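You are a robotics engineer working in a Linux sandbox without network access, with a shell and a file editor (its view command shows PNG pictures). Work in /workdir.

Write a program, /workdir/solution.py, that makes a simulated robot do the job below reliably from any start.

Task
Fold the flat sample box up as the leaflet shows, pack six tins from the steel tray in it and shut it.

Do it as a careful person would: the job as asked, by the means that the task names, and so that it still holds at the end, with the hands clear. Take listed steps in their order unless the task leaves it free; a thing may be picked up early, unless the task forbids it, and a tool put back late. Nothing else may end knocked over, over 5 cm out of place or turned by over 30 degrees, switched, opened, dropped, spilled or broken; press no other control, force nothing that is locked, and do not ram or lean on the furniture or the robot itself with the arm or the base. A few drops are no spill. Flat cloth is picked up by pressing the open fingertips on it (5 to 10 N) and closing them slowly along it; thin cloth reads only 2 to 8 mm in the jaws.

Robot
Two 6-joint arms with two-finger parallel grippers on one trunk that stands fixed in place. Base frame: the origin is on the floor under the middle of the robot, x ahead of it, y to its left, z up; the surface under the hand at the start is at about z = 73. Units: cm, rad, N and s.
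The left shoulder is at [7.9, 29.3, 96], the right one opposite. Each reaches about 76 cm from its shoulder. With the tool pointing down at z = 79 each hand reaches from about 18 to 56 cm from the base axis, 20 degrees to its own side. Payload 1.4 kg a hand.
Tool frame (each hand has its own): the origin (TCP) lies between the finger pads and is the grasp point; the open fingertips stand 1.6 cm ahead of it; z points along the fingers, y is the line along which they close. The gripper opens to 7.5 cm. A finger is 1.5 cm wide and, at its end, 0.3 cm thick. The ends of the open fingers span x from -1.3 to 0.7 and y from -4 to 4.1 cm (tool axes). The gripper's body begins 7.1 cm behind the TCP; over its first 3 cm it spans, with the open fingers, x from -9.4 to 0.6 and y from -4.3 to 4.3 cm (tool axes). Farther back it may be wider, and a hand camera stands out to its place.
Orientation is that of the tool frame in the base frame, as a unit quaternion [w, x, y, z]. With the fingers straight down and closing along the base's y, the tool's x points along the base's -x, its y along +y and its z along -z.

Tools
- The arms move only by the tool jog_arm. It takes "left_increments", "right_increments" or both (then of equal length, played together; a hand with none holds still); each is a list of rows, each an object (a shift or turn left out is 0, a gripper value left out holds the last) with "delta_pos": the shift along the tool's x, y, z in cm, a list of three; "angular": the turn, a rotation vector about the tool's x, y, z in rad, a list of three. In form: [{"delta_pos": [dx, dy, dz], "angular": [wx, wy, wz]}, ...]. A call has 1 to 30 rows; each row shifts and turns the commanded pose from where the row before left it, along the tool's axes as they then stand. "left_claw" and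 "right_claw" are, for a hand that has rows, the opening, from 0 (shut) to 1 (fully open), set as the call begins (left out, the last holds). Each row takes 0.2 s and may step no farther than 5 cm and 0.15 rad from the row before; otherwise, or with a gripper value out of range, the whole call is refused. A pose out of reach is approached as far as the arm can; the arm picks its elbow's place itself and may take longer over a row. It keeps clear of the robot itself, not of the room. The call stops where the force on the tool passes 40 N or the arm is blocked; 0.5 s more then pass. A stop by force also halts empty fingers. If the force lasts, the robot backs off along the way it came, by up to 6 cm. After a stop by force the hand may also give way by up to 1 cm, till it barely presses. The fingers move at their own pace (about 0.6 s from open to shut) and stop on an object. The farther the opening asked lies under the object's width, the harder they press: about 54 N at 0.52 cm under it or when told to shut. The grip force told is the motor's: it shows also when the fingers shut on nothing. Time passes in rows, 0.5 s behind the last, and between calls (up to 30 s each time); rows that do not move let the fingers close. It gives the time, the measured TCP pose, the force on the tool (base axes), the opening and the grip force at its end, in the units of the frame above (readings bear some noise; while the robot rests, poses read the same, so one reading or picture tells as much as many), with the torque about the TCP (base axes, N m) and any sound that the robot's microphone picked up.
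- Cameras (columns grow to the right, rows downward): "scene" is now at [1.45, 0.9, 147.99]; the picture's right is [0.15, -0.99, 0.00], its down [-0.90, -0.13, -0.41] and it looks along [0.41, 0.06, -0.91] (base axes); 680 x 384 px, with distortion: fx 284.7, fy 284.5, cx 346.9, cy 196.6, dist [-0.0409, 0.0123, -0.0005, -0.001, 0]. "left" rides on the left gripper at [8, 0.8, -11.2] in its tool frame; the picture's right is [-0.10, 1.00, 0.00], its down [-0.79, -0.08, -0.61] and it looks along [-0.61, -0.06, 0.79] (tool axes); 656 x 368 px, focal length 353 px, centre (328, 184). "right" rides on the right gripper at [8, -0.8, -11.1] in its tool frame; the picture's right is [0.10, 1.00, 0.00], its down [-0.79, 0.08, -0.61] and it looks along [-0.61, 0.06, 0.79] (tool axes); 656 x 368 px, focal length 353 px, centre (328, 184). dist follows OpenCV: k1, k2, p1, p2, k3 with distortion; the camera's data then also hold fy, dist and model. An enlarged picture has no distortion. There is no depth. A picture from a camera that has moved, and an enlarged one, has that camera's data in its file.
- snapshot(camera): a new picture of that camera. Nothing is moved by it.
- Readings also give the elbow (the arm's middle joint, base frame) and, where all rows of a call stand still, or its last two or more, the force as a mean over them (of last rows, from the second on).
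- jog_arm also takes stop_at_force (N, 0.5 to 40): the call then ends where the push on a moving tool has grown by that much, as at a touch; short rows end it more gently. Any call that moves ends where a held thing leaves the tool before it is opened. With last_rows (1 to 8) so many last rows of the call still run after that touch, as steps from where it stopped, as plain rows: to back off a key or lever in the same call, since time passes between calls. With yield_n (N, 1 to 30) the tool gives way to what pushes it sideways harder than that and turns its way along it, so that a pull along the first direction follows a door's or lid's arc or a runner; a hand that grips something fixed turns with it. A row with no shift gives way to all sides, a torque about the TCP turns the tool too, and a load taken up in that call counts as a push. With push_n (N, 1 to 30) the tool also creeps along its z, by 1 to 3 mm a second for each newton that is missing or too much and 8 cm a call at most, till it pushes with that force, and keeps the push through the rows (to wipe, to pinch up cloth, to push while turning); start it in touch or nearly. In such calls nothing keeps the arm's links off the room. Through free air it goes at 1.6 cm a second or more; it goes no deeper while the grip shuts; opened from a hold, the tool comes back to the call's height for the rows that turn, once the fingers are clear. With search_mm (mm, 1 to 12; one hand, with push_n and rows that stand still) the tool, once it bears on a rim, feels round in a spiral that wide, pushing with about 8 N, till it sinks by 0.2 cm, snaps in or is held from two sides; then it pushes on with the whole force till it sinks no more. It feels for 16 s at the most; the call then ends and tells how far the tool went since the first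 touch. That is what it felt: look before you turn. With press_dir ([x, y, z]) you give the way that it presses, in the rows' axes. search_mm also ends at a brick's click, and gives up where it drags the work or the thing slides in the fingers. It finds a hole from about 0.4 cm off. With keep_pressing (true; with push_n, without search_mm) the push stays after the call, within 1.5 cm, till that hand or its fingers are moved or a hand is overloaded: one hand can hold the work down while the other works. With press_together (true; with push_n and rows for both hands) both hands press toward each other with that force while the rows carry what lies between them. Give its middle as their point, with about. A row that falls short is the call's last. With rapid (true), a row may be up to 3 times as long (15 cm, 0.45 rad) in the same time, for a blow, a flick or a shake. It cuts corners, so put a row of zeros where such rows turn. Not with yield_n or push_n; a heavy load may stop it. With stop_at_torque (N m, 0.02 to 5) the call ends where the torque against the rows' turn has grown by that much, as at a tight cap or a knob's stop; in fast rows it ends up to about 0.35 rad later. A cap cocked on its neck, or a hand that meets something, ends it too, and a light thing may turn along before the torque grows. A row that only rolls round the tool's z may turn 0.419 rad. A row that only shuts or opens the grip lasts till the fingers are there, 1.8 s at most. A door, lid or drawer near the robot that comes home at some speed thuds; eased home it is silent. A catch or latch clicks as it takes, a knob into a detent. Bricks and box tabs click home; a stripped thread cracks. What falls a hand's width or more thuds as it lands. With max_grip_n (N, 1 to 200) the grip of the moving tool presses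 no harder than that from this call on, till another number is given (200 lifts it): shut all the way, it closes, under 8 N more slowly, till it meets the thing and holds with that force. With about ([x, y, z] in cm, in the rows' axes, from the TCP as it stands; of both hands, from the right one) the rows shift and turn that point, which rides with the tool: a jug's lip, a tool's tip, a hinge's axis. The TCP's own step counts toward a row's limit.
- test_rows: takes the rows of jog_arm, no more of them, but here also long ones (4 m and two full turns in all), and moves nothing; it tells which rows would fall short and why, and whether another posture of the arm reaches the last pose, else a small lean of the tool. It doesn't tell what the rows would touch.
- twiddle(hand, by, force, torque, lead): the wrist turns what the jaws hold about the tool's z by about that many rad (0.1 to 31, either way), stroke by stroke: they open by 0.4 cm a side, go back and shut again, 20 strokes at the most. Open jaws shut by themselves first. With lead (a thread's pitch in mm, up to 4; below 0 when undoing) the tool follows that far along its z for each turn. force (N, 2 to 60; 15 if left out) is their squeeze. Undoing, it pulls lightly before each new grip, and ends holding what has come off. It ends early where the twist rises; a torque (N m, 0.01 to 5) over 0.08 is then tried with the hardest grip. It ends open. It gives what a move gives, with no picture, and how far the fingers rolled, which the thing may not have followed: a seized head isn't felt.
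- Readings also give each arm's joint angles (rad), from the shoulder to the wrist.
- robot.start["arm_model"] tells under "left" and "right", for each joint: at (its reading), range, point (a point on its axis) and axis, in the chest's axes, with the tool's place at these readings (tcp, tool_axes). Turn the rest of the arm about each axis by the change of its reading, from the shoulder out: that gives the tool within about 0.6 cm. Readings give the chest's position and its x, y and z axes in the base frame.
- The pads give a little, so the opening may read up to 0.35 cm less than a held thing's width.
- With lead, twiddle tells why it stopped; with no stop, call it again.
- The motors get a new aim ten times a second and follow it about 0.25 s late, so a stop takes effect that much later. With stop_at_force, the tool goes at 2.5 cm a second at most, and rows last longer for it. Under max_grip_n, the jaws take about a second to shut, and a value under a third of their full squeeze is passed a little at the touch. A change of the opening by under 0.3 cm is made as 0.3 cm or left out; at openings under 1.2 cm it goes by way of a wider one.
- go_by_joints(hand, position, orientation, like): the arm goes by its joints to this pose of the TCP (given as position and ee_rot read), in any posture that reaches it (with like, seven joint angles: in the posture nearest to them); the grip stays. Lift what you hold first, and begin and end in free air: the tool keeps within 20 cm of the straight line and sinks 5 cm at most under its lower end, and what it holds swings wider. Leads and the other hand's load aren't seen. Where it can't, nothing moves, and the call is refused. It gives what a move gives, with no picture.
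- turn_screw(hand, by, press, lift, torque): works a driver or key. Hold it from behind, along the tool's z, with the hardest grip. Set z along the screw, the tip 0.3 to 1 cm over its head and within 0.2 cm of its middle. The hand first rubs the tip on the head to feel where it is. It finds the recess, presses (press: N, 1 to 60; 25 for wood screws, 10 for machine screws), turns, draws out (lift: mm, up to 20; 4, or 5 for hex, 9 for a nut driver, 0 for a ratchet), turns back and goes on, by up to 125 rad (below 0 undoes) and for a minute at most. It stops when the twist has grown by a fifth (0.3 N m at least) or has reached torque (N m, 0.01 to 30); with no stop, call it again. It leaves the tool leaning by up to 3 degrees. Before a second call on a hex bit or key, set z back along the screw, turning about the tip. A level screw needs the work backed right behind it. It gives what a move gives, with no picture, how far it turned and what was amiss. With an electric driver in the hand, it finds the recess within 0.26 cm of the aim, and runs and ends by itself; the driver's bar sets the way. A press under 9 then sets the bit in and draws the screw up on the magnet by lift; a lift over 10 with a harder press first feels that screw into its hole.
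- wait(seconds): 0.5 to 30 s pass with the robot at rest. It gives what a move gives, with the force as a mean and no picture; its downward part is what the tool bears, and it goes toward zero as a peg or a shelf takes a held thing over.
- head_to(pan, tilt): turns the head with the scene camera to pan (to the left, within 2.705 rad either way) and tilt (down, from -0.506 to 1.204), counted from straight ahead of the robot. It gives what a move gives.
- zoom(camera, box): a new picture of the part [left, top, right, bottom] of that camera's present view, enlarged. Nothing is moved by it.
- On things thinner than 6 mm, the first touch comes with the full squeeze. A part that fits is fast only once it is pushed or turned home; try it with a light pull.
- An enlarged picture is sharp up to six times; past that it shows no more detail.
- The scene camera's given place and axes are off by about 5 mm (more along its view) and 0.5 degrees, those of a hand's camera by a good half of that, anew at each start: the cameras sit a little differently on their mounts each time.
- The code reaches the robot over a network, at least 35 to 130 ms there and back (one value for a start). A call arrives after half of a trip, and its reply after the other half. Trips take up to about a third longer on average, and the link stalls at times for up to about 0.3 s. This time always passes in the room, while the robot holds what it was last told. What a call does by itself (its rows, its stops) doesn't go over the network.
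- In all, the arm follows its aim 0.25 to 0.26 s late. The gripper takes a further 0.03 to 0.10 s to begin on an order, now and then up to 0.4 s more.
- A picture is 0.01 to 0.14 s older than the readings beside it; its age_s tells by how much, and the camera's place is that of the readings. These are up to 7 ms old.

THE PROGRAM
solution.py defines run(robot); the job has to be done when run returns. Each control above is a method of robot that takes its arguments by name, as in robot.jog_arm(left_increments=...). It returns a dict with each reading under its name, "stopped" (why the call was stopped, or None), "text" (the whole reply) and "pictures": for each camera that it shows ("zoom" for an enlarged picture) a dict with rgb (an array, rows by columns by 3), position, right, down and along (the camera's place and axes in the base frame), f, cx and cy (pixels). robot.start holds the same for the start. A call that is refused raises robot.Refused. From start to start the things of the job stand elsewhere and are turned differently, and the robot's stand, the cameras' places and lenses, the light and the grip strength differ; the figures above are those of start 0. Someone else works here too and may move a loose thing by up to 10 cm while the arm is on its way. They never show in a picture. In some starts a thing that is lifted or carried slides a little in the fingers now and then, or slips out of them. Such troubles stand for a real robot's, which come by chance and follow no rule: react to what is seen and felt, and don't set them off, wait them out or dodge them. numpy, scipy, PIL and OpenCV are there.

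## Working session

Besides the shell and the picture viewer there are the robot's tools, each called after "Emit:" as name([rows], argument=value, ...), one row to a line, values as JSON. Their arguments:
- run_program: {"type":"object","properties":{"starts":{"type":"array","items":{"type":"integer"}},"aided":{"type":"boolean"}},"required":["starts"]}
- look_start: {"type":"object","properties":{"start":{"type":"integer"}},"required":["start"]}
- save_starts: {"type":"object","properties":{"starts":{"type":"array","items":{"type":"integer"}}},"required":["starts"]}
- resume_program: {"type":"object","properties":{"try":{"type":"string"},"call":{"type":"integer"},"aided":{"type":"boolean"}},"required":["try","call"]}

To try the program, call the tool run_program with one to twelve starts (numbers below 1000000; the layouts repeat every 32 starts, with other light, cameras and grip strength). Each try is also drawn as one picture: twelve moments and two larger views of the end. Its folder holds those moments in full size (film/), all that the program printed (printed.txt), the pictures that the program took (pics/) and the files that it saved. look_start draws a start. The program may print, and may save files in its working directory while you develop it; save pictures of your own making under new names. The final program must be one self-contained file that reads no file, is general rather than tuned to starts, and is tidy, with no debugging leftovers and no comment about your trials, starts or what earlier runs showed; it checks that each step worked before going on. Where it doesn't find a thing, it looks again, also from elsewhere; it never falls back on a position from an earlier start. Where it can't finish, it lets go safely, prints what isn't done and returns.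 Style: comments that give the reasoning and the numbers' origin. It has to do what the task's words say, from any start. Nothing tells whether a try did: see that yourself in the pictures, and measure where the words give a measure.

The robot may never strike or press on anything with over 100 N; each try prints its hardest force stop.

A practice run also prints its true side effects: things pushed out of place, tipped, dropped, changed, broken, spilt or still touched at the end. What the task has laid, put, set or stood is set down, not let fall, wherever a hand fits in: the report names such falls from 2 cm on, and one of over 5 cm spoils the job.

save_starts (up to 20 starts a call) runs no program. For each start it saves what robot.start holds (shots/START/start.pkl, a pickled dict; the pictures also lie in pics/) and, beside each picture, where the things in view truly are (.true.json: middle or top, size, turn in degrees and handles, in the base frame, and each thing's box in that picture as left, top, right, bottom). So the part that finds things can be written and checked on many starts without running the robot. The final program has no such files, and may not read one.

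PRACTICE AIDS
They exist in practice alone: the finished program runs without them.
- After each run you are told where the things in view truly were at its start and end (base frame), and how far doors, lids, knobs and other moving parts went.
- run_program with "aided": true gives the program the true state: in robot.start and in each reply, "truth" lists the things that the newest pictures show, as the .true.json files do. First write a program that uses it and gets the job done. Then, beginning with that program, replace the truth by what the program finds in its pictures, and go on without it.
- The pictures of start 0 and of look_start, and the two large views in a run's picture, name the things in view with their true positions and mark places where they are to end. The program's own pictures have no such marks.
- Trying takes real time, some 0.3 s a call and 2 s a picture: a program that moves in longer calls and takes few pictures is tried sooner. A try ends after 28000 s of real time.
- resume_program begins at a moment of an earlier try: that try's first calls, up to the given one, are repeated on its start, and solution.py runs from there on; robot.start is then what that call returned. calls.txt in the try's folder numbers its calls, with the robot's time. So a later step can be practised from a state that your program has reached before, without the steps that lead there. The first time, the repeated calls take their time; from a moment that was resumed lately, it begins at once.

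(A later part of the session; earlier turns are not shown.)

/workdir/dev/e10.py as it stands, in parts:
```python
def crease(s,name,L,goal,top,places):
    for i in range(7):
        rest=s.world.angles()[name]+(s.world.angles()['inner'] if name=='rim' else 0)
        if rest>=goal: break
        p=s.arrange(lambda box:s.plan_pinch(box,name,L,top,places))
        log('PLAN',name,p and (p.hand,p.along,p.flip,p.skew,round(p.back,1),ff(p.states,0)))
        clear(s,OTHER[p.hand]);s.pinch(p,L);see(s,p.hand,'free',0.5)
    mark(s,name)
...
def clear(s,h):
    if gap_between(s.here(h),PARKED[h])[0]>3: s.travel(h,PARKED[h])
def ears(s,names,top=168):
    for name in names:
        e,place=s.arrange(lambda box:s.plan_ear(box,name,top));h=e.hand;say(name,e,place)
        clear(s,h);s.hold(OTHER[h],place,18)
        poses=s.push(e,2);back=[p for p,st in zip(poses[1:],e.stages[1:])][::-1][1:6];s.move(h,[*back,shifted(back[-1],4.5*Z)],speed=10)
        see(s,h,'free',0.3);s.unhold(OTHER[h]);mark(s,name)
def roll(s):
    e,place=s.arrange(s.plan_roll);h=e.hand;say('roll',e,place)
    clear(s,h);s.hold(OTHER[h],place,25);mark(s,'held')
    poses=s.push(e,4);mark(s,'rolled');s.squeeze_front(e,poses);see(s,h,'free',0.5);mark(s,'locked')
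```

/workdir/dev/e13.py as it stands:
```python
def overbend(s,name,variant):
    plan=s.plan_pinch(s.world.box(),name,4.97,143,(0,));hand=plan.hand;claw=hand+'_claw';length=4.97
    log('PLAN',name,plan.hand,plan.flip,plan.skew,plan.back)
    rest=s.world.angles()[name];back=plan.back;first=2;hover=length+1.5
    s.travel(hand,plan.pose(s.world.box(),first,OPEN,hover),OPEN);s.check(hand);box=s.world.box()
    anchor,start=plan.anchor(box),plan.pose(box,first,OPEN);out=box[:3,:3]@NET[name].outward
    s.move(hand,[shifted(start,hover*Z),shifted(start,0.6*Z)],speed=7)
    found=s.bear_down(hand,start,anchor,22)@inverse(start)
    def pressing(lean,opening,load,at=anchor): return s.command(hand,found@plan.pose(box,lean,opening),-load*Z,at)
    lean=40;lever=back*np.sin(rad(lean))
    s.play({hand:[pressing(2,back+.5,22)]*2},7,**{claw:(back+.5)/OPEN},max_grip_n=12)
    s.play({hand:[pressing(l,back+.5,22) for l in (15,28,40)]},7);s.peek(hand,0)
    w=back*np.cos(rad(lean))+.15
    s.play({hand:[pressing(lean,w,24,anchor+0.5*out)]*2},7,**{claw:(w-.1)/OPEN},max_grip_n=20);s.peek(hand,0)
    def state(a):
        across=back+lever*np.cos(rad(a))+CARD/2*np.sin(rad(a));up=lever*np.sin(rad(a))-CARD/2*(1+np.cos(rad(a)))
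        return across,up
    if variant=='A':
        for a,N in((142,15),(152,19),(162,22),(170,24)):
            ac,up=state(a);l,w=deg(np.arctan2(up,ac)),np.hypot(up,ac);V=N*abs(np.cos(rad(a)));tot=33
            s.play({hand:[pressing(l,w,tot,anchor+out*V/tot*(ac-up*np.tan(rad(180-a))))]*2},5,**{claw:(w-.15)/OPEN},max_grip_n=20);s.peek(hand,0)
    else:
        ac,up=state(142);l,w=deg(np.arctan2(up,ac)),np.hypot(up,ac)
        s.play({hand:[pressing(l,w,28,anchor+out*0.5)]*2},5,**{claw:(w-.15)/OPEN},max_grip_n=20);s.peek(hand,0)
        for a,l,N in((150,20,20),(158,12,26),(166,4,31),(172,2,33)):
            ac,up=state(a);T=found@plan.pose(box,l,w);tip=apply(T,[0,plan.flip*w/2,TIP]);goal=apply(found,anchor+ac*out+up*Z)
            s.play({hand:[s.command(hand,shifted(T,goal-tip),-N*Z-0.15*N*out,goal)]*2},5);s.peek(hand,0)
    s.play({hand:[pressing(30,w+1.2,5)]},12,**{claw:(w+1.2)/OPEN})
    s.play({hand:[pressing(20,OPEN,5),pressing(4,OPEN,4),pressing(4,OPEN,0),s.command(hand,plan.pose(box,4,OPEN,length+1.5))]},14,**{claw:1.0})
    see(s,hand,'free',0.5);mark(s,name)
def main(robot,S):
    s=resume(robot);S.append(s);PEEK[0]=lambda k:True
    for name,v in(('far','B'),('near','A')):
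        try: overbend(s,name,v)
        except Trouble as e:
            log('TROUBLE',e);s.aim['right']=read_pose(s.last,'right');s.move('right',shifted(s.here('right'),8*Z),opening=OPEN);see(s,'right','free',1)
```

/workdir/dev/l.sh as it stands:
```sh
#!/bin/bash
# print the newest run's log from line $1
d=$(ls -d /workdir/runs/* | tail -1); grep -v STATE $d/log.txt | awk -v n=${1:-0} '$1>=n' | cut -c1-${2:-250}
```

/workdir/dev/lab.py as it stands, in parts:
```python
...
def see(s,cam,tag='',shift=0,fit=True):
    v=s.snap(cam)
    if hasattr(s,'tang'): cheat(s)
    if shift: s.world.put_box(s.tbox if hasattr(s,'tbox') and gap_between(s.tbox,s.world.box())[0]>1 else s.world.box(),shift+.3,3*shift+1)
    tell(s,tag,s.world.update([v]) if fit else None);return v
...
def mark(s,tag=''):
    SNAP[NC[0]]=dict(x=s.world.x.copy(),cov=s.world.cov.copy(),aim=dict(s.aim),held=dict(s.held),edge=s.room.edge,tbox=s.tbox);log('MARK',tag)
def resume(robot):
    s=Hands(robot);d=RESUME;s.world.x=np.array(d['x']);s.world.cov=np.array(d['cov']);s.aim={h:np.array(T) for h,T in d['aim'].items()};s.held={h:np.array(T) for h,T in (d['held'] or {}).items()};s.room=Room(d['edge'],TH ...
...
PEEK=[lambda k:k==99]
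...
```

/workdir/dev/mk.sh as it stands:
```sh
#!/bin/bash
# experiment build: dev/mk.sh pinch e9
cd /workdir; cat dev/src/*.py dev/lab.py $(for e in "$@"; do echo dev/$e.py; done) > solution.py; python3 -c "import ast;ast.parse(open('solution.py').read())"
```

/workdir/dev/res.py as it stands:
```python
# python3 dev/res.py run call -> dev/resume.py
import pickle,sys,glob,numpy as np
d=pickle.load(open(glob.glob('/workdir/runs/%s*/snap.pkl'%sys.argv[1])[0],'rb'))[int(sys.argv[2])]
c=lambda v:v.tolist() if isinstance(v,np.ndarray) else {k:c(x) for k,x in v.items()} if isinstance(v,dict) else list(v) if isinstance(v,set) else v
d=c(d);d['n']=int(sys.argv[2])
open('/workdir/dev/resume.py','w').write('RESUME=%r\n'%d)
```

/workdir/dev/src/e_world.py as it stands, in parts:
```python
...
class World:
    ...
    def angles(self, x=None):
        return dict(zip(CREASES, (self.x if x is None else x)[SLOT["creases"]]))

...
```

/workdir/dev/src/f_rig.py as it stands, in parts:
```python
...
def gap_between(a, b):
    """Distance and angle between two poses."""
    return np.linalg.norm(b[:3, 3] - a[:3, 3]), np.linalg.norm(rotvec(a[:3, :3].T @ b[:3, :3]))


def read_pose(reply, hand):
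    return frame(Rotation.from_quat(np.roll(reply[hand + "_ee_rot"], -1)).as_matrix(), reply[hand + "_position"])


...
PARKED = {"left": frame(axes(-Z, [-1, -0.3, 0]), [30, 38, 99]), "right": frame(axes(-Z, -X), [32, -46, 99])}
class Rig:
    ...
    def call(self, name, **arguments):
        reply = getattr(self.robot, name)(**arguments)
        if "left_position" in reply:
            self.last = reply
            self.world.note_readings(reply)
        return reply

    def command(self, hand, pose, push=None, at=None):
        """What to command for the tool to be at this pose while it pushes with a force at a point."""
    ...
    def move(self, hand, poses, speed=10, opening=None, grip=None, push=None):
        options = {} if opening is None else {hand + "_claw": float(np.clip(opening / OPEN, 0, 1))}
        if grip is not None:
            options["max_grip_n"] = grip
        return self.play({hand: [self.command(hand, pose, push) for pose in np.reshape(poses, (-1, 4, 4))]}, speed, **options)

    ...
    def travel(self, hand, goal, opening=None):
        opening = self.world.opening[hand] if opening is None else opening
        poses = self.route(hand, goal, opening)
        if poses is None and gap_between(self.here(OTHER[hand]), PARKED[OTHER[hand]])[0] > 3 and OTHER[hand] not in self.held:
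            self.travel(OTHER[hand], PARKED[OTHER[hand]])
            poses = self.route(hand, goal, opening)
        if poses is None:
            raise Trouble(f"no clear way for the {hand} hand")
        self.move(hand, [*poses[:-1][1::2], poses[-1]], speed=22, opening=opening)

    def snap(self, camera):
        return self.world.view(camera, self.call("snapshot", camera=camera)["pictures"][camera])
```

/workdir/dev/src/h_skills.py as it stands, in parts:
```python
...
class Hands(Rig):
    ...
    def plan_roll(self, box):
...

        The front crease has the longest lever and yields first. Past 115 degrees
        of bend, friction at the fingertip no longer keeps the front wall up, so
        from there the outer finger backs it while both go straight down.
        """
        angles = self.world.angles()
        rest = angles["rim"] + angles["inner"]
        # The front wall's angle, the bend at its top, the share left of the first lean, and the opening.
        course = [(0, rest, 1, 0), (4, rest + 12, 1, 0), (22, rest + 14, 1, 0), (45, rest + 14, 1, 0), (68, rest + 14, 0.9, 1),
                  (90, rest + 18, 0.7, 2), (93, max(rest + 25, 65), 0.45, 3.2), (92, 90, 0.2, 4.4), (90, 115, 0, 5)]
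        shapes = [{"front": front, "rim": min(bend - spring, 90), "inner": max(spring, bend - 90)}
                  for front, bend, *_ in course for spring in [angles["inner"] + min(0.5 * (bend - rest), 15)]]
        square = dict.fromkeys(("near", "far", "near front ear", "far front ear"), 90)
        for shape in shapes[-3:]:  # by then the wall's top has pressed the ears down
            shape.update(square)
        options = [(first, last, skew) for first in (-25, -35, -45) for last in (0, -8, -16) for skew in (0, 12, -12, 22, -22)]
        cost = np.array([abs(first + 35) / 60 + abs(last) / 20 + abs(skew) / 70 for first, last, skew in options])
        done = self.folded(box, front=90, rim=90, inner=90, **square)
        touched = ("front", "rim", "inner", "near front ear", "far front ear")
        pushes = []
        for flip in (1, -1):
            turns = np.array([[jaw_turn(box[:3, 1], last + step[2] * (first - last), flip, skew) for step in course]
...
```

```bash
cd /workdir
python3 - <<'E'
p='dev/src/h_skills.py';s=open(p).read()
a=s.index("        course = [(0, rest, 1, 0)");b=s.index("        square = dict")
s=s[:a]+'''        course = [(0, rest, 1, 0), (4, rest + 22, 1, 0), (24, rest + 24, 1, 0), (46, rest + 25, 1, 0), (65, rest + 28, 0.9, 1),
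                  (76, max(rest + 32, 70), 0.7, 2.2), (82, 90, 0.45, 3.4), (88, 102, 0.2, 4.4), (90, 118, 0, 5)]
        shapes = [{"front": front, "rim": min(bend - spring, 90), "inner": max(spring, bend - 90)}
                  for front, bend, *_ in course for spring in [angles["inner"] + min(0.3 * (bend - rest), 15)]]
'''+s[b:]
s=s.replace("for shape in shapes[-3:]:","for shape in shapes[-4:]:")
open(p,'w').write(s)
p='dev/src/f_rig.py';s=open(p).read()
s=s.replace("""        self.move(hand, [*poses[:-1][1::2], poses[-1]], speed=22, opening=opening)
""","""        self.move(hand, [*poses[:-1][1::2], poses[-1]], speed=22, opening=opening)
        # In free air the tool follows within 0.5 cm; more means that a stop has changed the robot's command.
        shift, turn = gap_between(self.aim[hand], read_pose(self.last, hand))
        if shift > 0.7 or turn > 0.03:
            self.aim[hand] = read_pose(self.last, hand)
            self.move(hand, goal)
""")
open(p,'w').write(s)
p='dev/e13.py';s=open(p).read()
s=s.replace("""        for a,l,N in((150,20,20),(158,12,26),(166,4,31),(172,2,33)):""","""        s.call('wait',seconds=15);s.peek(hand,0)
        for a,l,N in():""")
s=s[:s.index("def main")]+'''def main(robot,S):
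    s=resume(robot);S.append(s);PEEK[0]=lambda k:True
    s.travel('right',PARKED['right'])
    overbend(s,'near','B');PEEK[0]=lambda k:k>=20
    crease(s,'rim',5.34,21,130,(0,1.5,-1.5))
    ears(s,['far back ear','near back ear','far front ear','near front ear'],160)
    PEEK[0]=lambda k:True
    roll(s)
    s.travel('left',PARKED['left']);clear(s,'right');see(s,'scene','free');mark(s,'end')
'''
open(p,'w').write(s)
p='dev/e10.py';s=open(p).read()
s=s.replace("[::-1][1:6];","[::-1][1:5];")
open(p,'w').write(s)
E
python3 dev/res.py 035 235; dev/mk.sh resume e10 e13
```

```text
(no output)
```

Emit:
resume_program(try="035_start10", call=235, aided=true)

```text
start 10: the program crashed; ended at 387 s after 61 calls; force stops 1, the hardest at 42 N; side effects: sample box front is still touched; sample box left back ear is still touched; picture: runs/036_start10/film.png
truly, at the start (base frame, cm): flat sample box middle [38.3, -23.4, 73.1], turned -177.0 degrees; tin middle [41.4, 8.4, 74.5], turned 61.0 degrees; flat sample box inside top [38.3, -23.5, 73.3], turned -177.0 degrees; tin middle [51.5, 12.2, 74.5], turned 38.0 degrees; tin middle [37.7, 18.5, 74.5], turned 130.0 degrees; tin middle [48.3, 5.3, 74.5], turned 15.0 degrees; tin middle [44.6, 15.3, 74.5], turned 84.0 degrees; tin middle [34.5, 11.6, 74.5], turned 107.0 degrees; flat sample box front wall middle [37.8, -13.3, 73.1], turned to -0.0 degrees (shut 90.0, open 0.0); flat sample box wall top middle [37.7, -10.5, 73.1], turned to -0.0 degrees (shut 90.0, open 0.0); flat sample box inner wall middle [37.5, -7.7, 73.1], turned to -0.0 degrees (shut 90.0, open 0.0); flat sample box right front ear middle [25.7, -13.8, 73.1], turned to -0.0 degrees (shut 90.0, open 0.0); flat sample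 box right side middle [26.2, -24.0, 73.1], turned to 0.0 degrees (shut 90.0, open 0.0); flat sample box left front ear middle [49.9, -12.5, 73.1], turned to -0.0 degrees (shut 90.0, open 0.0); flat sample box left side middle [50.4, -22.8, 73.1], turned to 0.0 degrees (shut 90.0, open 0.0); flat sample box back wall middle [38.8, -33.5, 73.1], turned to -0.0 degrees (shut 90.0, open 0.0)
truly, at the end (base frame, cm): flat sample box middle [35.9, -24.0, 73.4], turned -180.0 degrees; flat sample box inside top [35.9, -24.2, 73.6], turned -180.0 degrees; flat sample box front wall middle [35.9, -13.9, 73.1], turned to 2.1 degrees (shut 90.0, open 0.0); flat sample box left back ear middle [43.5, -33.6, 75.7], turned to 32.3 degrees (shut 90.0, open 0.0); flat sample box wall top middle [35.9, -11.1, 73.2], turned to 7.3 degrees (shut 90.0, open 0.0); flat sample box inner wall middle [35.9, -8.5, 74.1], turned to 13.5 degrees (shut 90.0, open 0.0); flat sample box left side middle [44.9, -23.9, 75.8], turned to 106.4 degrees (shut 90.0, open 0.0); flat sample box back wall middle [35.9, -34.1, 73.4], turned to -9.1 degrees (shut 90.0, open 0.0); flat sample box right front ear middle [25.8, -13.7, 75.4], turned to -1.1 degrees (shut 90.0, open 0.0); flat sample box left lid wing middle [47.0, -44.0, 73.2], turned to 0.1 degrees (shut 90.0, open 0.0); flat sample box right side middle [25.8, -23.9, 75.9], turned to 79.4 degrees (shut 90.0, open 0.0); flat sample box lid middle [35.9, -43.7, 73.1], turned to 6.9 degrees (shut 90.0, open 0.0); flat sample box right back ear middle [25.8, -34.0, 76.2], turned to -1.1 degrees (shut 90.0, open 0.0); flat sample box lid flap middle [36.0, -52.8, 73.2], turned to 0.4 degrees (shut 90.0, open 0.0); flat sample box right lid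 wing middle [24.9, -44.0, 73.2], turned to 0.1 degrees (shut 90.0, open 0.0); steel tray middle [43.0, 11.9, 73.6], turned 65.0 degrees
truly, parts that move: flat sample box front wall turns from 90 (shut) to 0 (open) degrees: -0 at the start, -0.2 to 2.2 on the way, 2.1 at the end; flat sample box wall top turns from 90 (shut) to 0 (open) degrees: -0 at the start, -0.1 to 25.2 on the way, 7.3 at the end; flat sample box inner wall turns from 90 (shut) to 0 (open) degrees: -0 at the start, -0.2 to 38.1 on the way, 13.5 at the end; flat sample box right front ear turns from 90 (shut) to 0 (open) degrees: -0 at the start, -9.8 to -0 on the way, -1.1 at the end; flat sample box right side turns from 90 (shut) to 0 (open) degrees: 0 at the start, 0 to 139 on the way, 79.4 at the end; flat sample box left front ear turns from 90 (shut) to 0 (open) degrees: -0 at the start, -30.8 to -0 on the way, -13.7 at the end; flat sample box left side turns from 90 (shut) to 0 (open) degrees: 0 at the start, 0 to 150 on the way, 106.4 at the end; flat sample box back wall turns from 90 (shut) to 0 (open) degrees: -0 at the start, -9.1 to 0.1 on the way, -9.1 at the end
Traceback (most recent call last):
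  File "solution.py", line 1360, in run
    try: main(robot,S)
         ~~~~^^^^^^^^^
  File "solution.py", line 1423, in main
    ears(s,['far back ear','near back ear','far front ear','near front ear'],160)
    ~~~~^^^^^^^^^^^^^^^^^^^^^^^^^^^^^^^^^^^^^^^^^^^^^^^^^^^^^^^^^^^^^^^^^^^^^^^^^
  File "solution.py", line 1381, in ears
    poses=s.push(e,2);back=[p for p,st in zip(poses[1:],e.stages[1:])][::-1][1:5];s.move(h,[*back,shifted(back[-1],4.5*Z)],speed=10)
  File "solution.py", line 1217, in push
    self.steer({hand: poses[k]}, push={hand: seed * normals[k]} if (k, again) == (2, 0) else None,
    ~~~~~~~~~~^^^^^^^^^^^^^^^^^^^^^^^^^^^^^^^^^^^^^^^^^^^^^^^^^^^^^^^^^^^^^^^^^^^^^^^^^^^^^^^^^^^^
  File "solution.py", line 900, in steer
    return self.play(paths, speed, **options)
           ~~~~~~~~~^^^^^^^^^^^^^^^^^^^^^^^^^
  File "solution.py", line 1315, in play
    try: return _play(s,paths,speed,**kw)
                ~~~~~^^^^^^^^^^^^^^^^^^^^
  File "solution.py", line 842, in play
    raise Trouble(reply["stopped"] or "a pose was out of reach")
<run_path>.Trouble: a pose was out of reach
```

```bash
cd /workdir; dev/l.sh 235 330 | grep -E "PLAN|PEEK|free|TEXT|MARK" | sed -e "s/'//g" -e 's/ front ear/FE/g' -e 's/ back ear/BE/g' | cut -c1-230
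```

```text
237 PLAN near right 1 0 5.87
245 PEEK 37.8,-25.7,5.0 {near: 103.2, far: 86.0}
247 PEEK 37.8,-25.7,5.0 {near: 126.0, far: 86.0}
249 PEEK 37.8,-25.7,5.0 {near: 135.9, nearBE: -2.8, nearFE: -2.8, far: 86.0}
251 PEEK 37.8,-25.7,5.0 {near: 135.9, nearBE: -2.9, nearFE: -2.9, far: 86.0}
254 LOOK free True 96/102 box 37.1,-25.6,0.0,0.0,-0.0,5.3 true 37.8,-25.7,5.0 {far: (86, 86.0), farFE: (-14, None), farBE: (-14, None), near: (79, 79.5)}
254 MARK near
254 PLAN rim (right, -1.5, 1, 0, np.float64(1.8), -2,7,0,6,7,9,14,7,19,22,7,30,30,7,41)
262 PEEK 37.8,-25.6,5.0 {inner: 19.5, rim: 22.3, farFE: -13.7, near: 79.5, far: 86.0}
265 LOOK free True 62/62 box 37.2,-25.2,-0.0,-0.0,0.0,5.5 true 37.8,-25.9,5.0 {rim: (6, 5.9), inner: (4, 3.9), far: (86, 86.0), farFE: (-14, -13.7), farBE: (-14, None), near: (79, 79.4)}
265 PLAN rim (right, -1.5, 1, 0, np.float64(1.6), 2,7,10,12,7,27,22,7,40,32,6,53,42,6,65)
274 PEEK 37.8,-25.9,5.0 {inner: 38.1, rim: 25.1, farFE: -13.7, near: 79.4, far: 86.0}
277 LOOK free True 60/60 box 37.3,-25.2,-0.0,0.0,0.0,5.3 true 37.8,-25.9,5.0 {rim: (7, 7.3), inner: (14, 13.5), far: (86, 86.0), farFE: (-14, -13.7), farBE: (-15, None), near: (79, 79.4)}
277 MARK rim
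277 PLAN farBE right 0.4 0.00,-0.00,-1.00 0.09,1.00,-0.00 0.00,-0.00,-1.00 hold -0.3,9.8,2.0 -0.02,-0.26,-0.97
296 TEXT [right hand out of reach, approached as far as the arm can: row 2 (row 2: the arm would meet the other arm; short by 0.4 cm and 0.0 rad)]
```

```bash
cd /workdir && ls && ls dev dev/src && wc -l dev/src/* dev/*.py
```

```text
dev
pics
runs
shots
solution.py
start0
dev:
an1.py
an2.py
an3.py
e1.py
e10.py
e11.py
e12.py
e13.py
e2.py
e3.py
e4.py
e5.py
e6.py
e7.py
e8.py
e9.py
edge.py
fitc.py
fitk.py
kin.py
l.sh
lab.py
lib0.py
lib1.py
load.py
mk.sh
mont.py
pinch.py
plan1.py
reach.py
rect.py
res.py
resume.py
selfc.py
selfc2.py
selfc3.py
src
summ.py
top.py
tops.py
why.py

dev/src:
a_geom.py
b_card.py
c_view.py
d_arm.py
e_world.py
e_zroom.py
f_rig.py
h_skills.py
    53 dev/src/a_geom.py
   102 dev/src/b_card.py
   142 dev/src/c_view.py
   101 dev/src/d_arm.py
   220 dev/src/e_world.py
   141 dev/src/e_zroom.py
   189 dev/src/f_rig.py
   345 dev/src/h_skills.py
    45 dev/an1.py
    27 dev/an2.py
    41 dev/an3.py
    26 dev/e1.py
    21 dev/e10.py
     4 dev/e11.py
    30 dev/e12.py
    40 dev/e13.py
    22 dev/e2.py
    22 dev/e3.py
    30 dev/e4.py
    40 dev/e5.py
    21 dev/e6.py
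    23 dev/e7.py
    26 dev/e8.py
     7 dev/e9.py
    24 dev/edge.py
    18 dev/fitc.py
     8 dev/fitk.py
    42 dev/kin.py
    71 dev/lab.py
    64 dev/lib0.py
    72 dev/lib1.py
    10 dev/load.py
    12 dev/mont.py
    44 dev/pinch.py
    18 dev/plan1.py
    26 dev/reach.py
    30 dev/rect.py
     6 dev/res.py
     1 dev/resume.py
    29 dev/selfc.py
    31 dev/selfc2.py
    11 dev/selfc3.py
    23 dev/summ.py
    12 dev/top.py
    12 dev/tops.py
    15 dev/why.py
  2297 total
```

```bash
cd /workdir && cat dev/src/a_geom.py dev/src/b_card.py
```

```text
import cv2
import numpy as np
from scipy.spatial.distance import cdist
from scipy.spatial.transform import Rotation

X, Y, Z = np.eye(3)
rad, deg = np.radians, np.degrees


def unit(v):
    v = np.asarray(v, float)
    return v / np.linalg.norm(v, axis=-1, keepdims=True)


def rot(v):
    """Rotation matrix of a rotation vector."""
    angle = float(np.linalg.norm(v))
    if angle < 1e-12:
        return np.eye(3)
    x, y, z = np.asarray(v) / angle
    k = np.array([[0, -z, y], [z, 0, -x], [-y, x, 0]])
    return np.eye(3) + np.sin(angle) * k + (1 - np.cos(angle)) * k @ k


def rotvec(m):
    return Rotation.from_matrix(m).as_rotvec()


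def frame(r=np.eye(3), p=(0, 0, 0)):
    t = np.eye(4)
    t[:3, :3], t[:3, 3] = r, p
    return t


def inverse(t):
    return frame(t[:3, :3].T, -t[:3, :3].T @ t[:3, 3])


def apply(t, points):
    return np.asarray(points, float) @ t[:3, :3].T + t[:3, 3]


def turn_about(point, v):
    """The rigid motion that turns by the rotation vector v about a point."""
    r = rot(v)
    return frame(r, point - r @ point)


def axes(z, x_hint):
    """Tool axes with the fingers along z and x as near to x_hint as can be."""
    z = unit(z)
    x = unit(x_hint - z * (z @ np.asarray(x_hint, float)))
    return np.column_stack([x, np.cross(z, x), z])


# ---------------------------------------------------------------- the card
# Box frame: the origin is under the middle of the floor panel, v (its y) runs
# toward the front wall, u (its x) toward the "far" side, z up. The net was
# measured in rectified, enlarged pictures of the flat box (cm).
CARD = 0.3
SIDE_U, SIDE_TOP = 9.65, 14.62
EAR_V, WALL_V = 7.33, 7.66
RIM_V, INNER_V, INNER_END = 12.56, 13.24, 17.9
WING_U, FLAP_V, FLAP_END = 9.21, -26.9, -31.1


class Slab:
    """A convex outline between two heights."""

    def __init__(self, outline, low, high):
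        self.outline, self.low, self.high = np.array(outline, float), low, high
        self.ends = np.roll(self.outline, -1, axis=0)
        along = unit(self.ends - self.outline)
        area = np.sum(self.outline[:, 0] * self.ends[:, 1] - self.outline[:, 1] * self.ends[:, 0])
        self.normals = np.sign(area) * np.column_stack([along[:, 1], -along[:, 0]])
        self.offsets = np.sum(self.outline * self.normals, 1)

    def outside(self, points):
        """How far points lie outside the outline."""
        return (points[..., :2] @ self.normals.T - self.offsets).max(-1)

    def distance(self, points):
        side, over = self.outside(points), np.maximum(self.low - points[..., 2], points[..., 2] - self.high)
        return np.where((side > 0) & (over > 0), np.hypot(side, over), np.maximum(side, over))


class Panel(Slab):
    """A rigid piece of the net, hinged to its parent along a crease."""

    def __init__(self, parent, pivot, outward, outline, creases):
        super().__init__(outline, 0, CARD)
        self.parent = parent
        self.pivot = np.array([*pivot, CARD / 2])
        self.outward = np.array([*outward, 0.0])
        self.axis = np.cross(self.outward, Z)  # a positive turn lifts the panel
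        self.cuts = [cut for i, cut in enumerate(zip(self.outline, self.ends, self.normals)) if i not in creases]


def build_net():
    def band(w0, v0, w1, v1):
        return [(w0, v0), (w1, v1), (-w1, v1), (-w0, v0)]

    net = {"floor": Panel(None, (0, 0), (1, 0), band(SIDE_U, -WALL_V, SIDE_U, WALL_V), (0, 1, 2, 3))}
    net["front"] = Panel("floor", (0, WALL_V), (0, 1), band(9.87, WALL_V, 9.87, RIM_V), (1, 3))
    net["rim"] = Panel("front", (0, RIM_V), (0, 1), band(9.45, RIM_V, 9.4, INNER_V), (1, 3))
    net["inner"] = Panel("rim", (0, INNER_V), (0, 1), band(9.4, INNER_V, 9.08, INNER_END), (1, 3))
    net["back"] = Panel("floor", (0, -WALL_V), (0, -1), band(9.72, -WALL_V, 9.72, -RIM_V), (1, 3))
    net["lid"] = Panel("back", (0, -RIM_V), (0, -1), band(9.3, -RIM_V, 9.3, FLAP_V), (0, 1, 2, 3))
    net["flap"] = Panel("lid", (0, FLAP_V), (0, -1), band(8.8, FLAP_V, 7.55, FLAP_END), (3,))
    wing = [(WING_U, -13.35), (10.1, -13.55), (10.7, -13.95), (11.8, -15.05), (12.6, -16.3),
            (13.35, -17.8), (13.35, -24.75), (WING_U, -26.45)]
    for name, s in (("far", 1), ("near", -1)):
        side = [(SIDE_U, -EAR_V), (SIDE_TOP, -EAR_V), (SIDE_TOP, EAR_V), (SIDE_U, EAR_V)]
        net[name] = Panel("floor", (s * SIDE_U, 0), (s, 0), np.multiply(side, (s, 1)), (0, 2, 3))
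        ear = [(10.05, EAR_V), (14.43, EAR_V), (14.43, 11.15), (13.4, 13.15), (10.05, 13.15)]
        for end, e in (("front", 1), ("back", -1)):
            net[f"{name} {end} ear"] = Panel(name, (0, e * EAR_V), (0, e), np.multiply(ear, (s, e)), (0,))
        net[f"{name} wing"] = Panel("lid", (s * WING_U, 0), (s, 0), np.multiply(wing, (s, 1)), (7,))
    # The inner wall's free edge carries two tabs, and the floor two slots for them.
    for a, b, v in ((-9.08, -7.3, INNER_END), (-6.9, -3.8, 18.2), (-3.4, 3.4, INNER_END),
                    (3.8, 6.9, 18.2), (7.3, 9.08, INNER_END)):
        net["inner"].cuts.append((np.array([a, v]), np.array([b, v]), np.array([0.0, 1.0])))
    for s in (1, -1):
        for v, n in ((6.7, 1.0), (7.2, -1.0)):
            net["floor"].cuts.append((np.array([s * 3.7, v]), np.array([s * 7.0, v]), np.array([0.0, n])))
    return net


NET = build_net()
CREASES = [name for name in NET if name != "floor"]


def panel_frames(angles, base=np.eye(4)):
    """For each panel, the motion that takes it from the flat net to its place."""
    frames = {"floor": base}
    for name in CREASES:
        panel = NET[name]
        frames[name] = frames[panel.parent] @ turn_about(panel.pivot, rad(angles.get(name, 0.0)) * panel.axis)
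    return frames


def cut_samples(pitch=0.5):
    """Points on the cut edges, on both faces: panel, place, outward direction, face's normal."""
    rows = []
    for k, panel in enumerate(NET.values()):
        for a, b, n in panel.cuts:
            count = max(1, int(np.linalg.norm(b - a) / pitch))
            for t in (np.arange(count) + 0.5) / count:
                for z, face in ((CARD, 1), (0, -1)):
                    rows.append([k, *(a + t * (b - a)), z, *n, 0, 0, 0, face])
    rows = np.array(rows)
    return rows[:, 0].astype(int), rows[:, 1:4], rows[:, 4:7], rows[:, 7:10]


CUT_PANEL, CUT_POINT, CUT_OUT, CUT_FACE = cut_samples()
```

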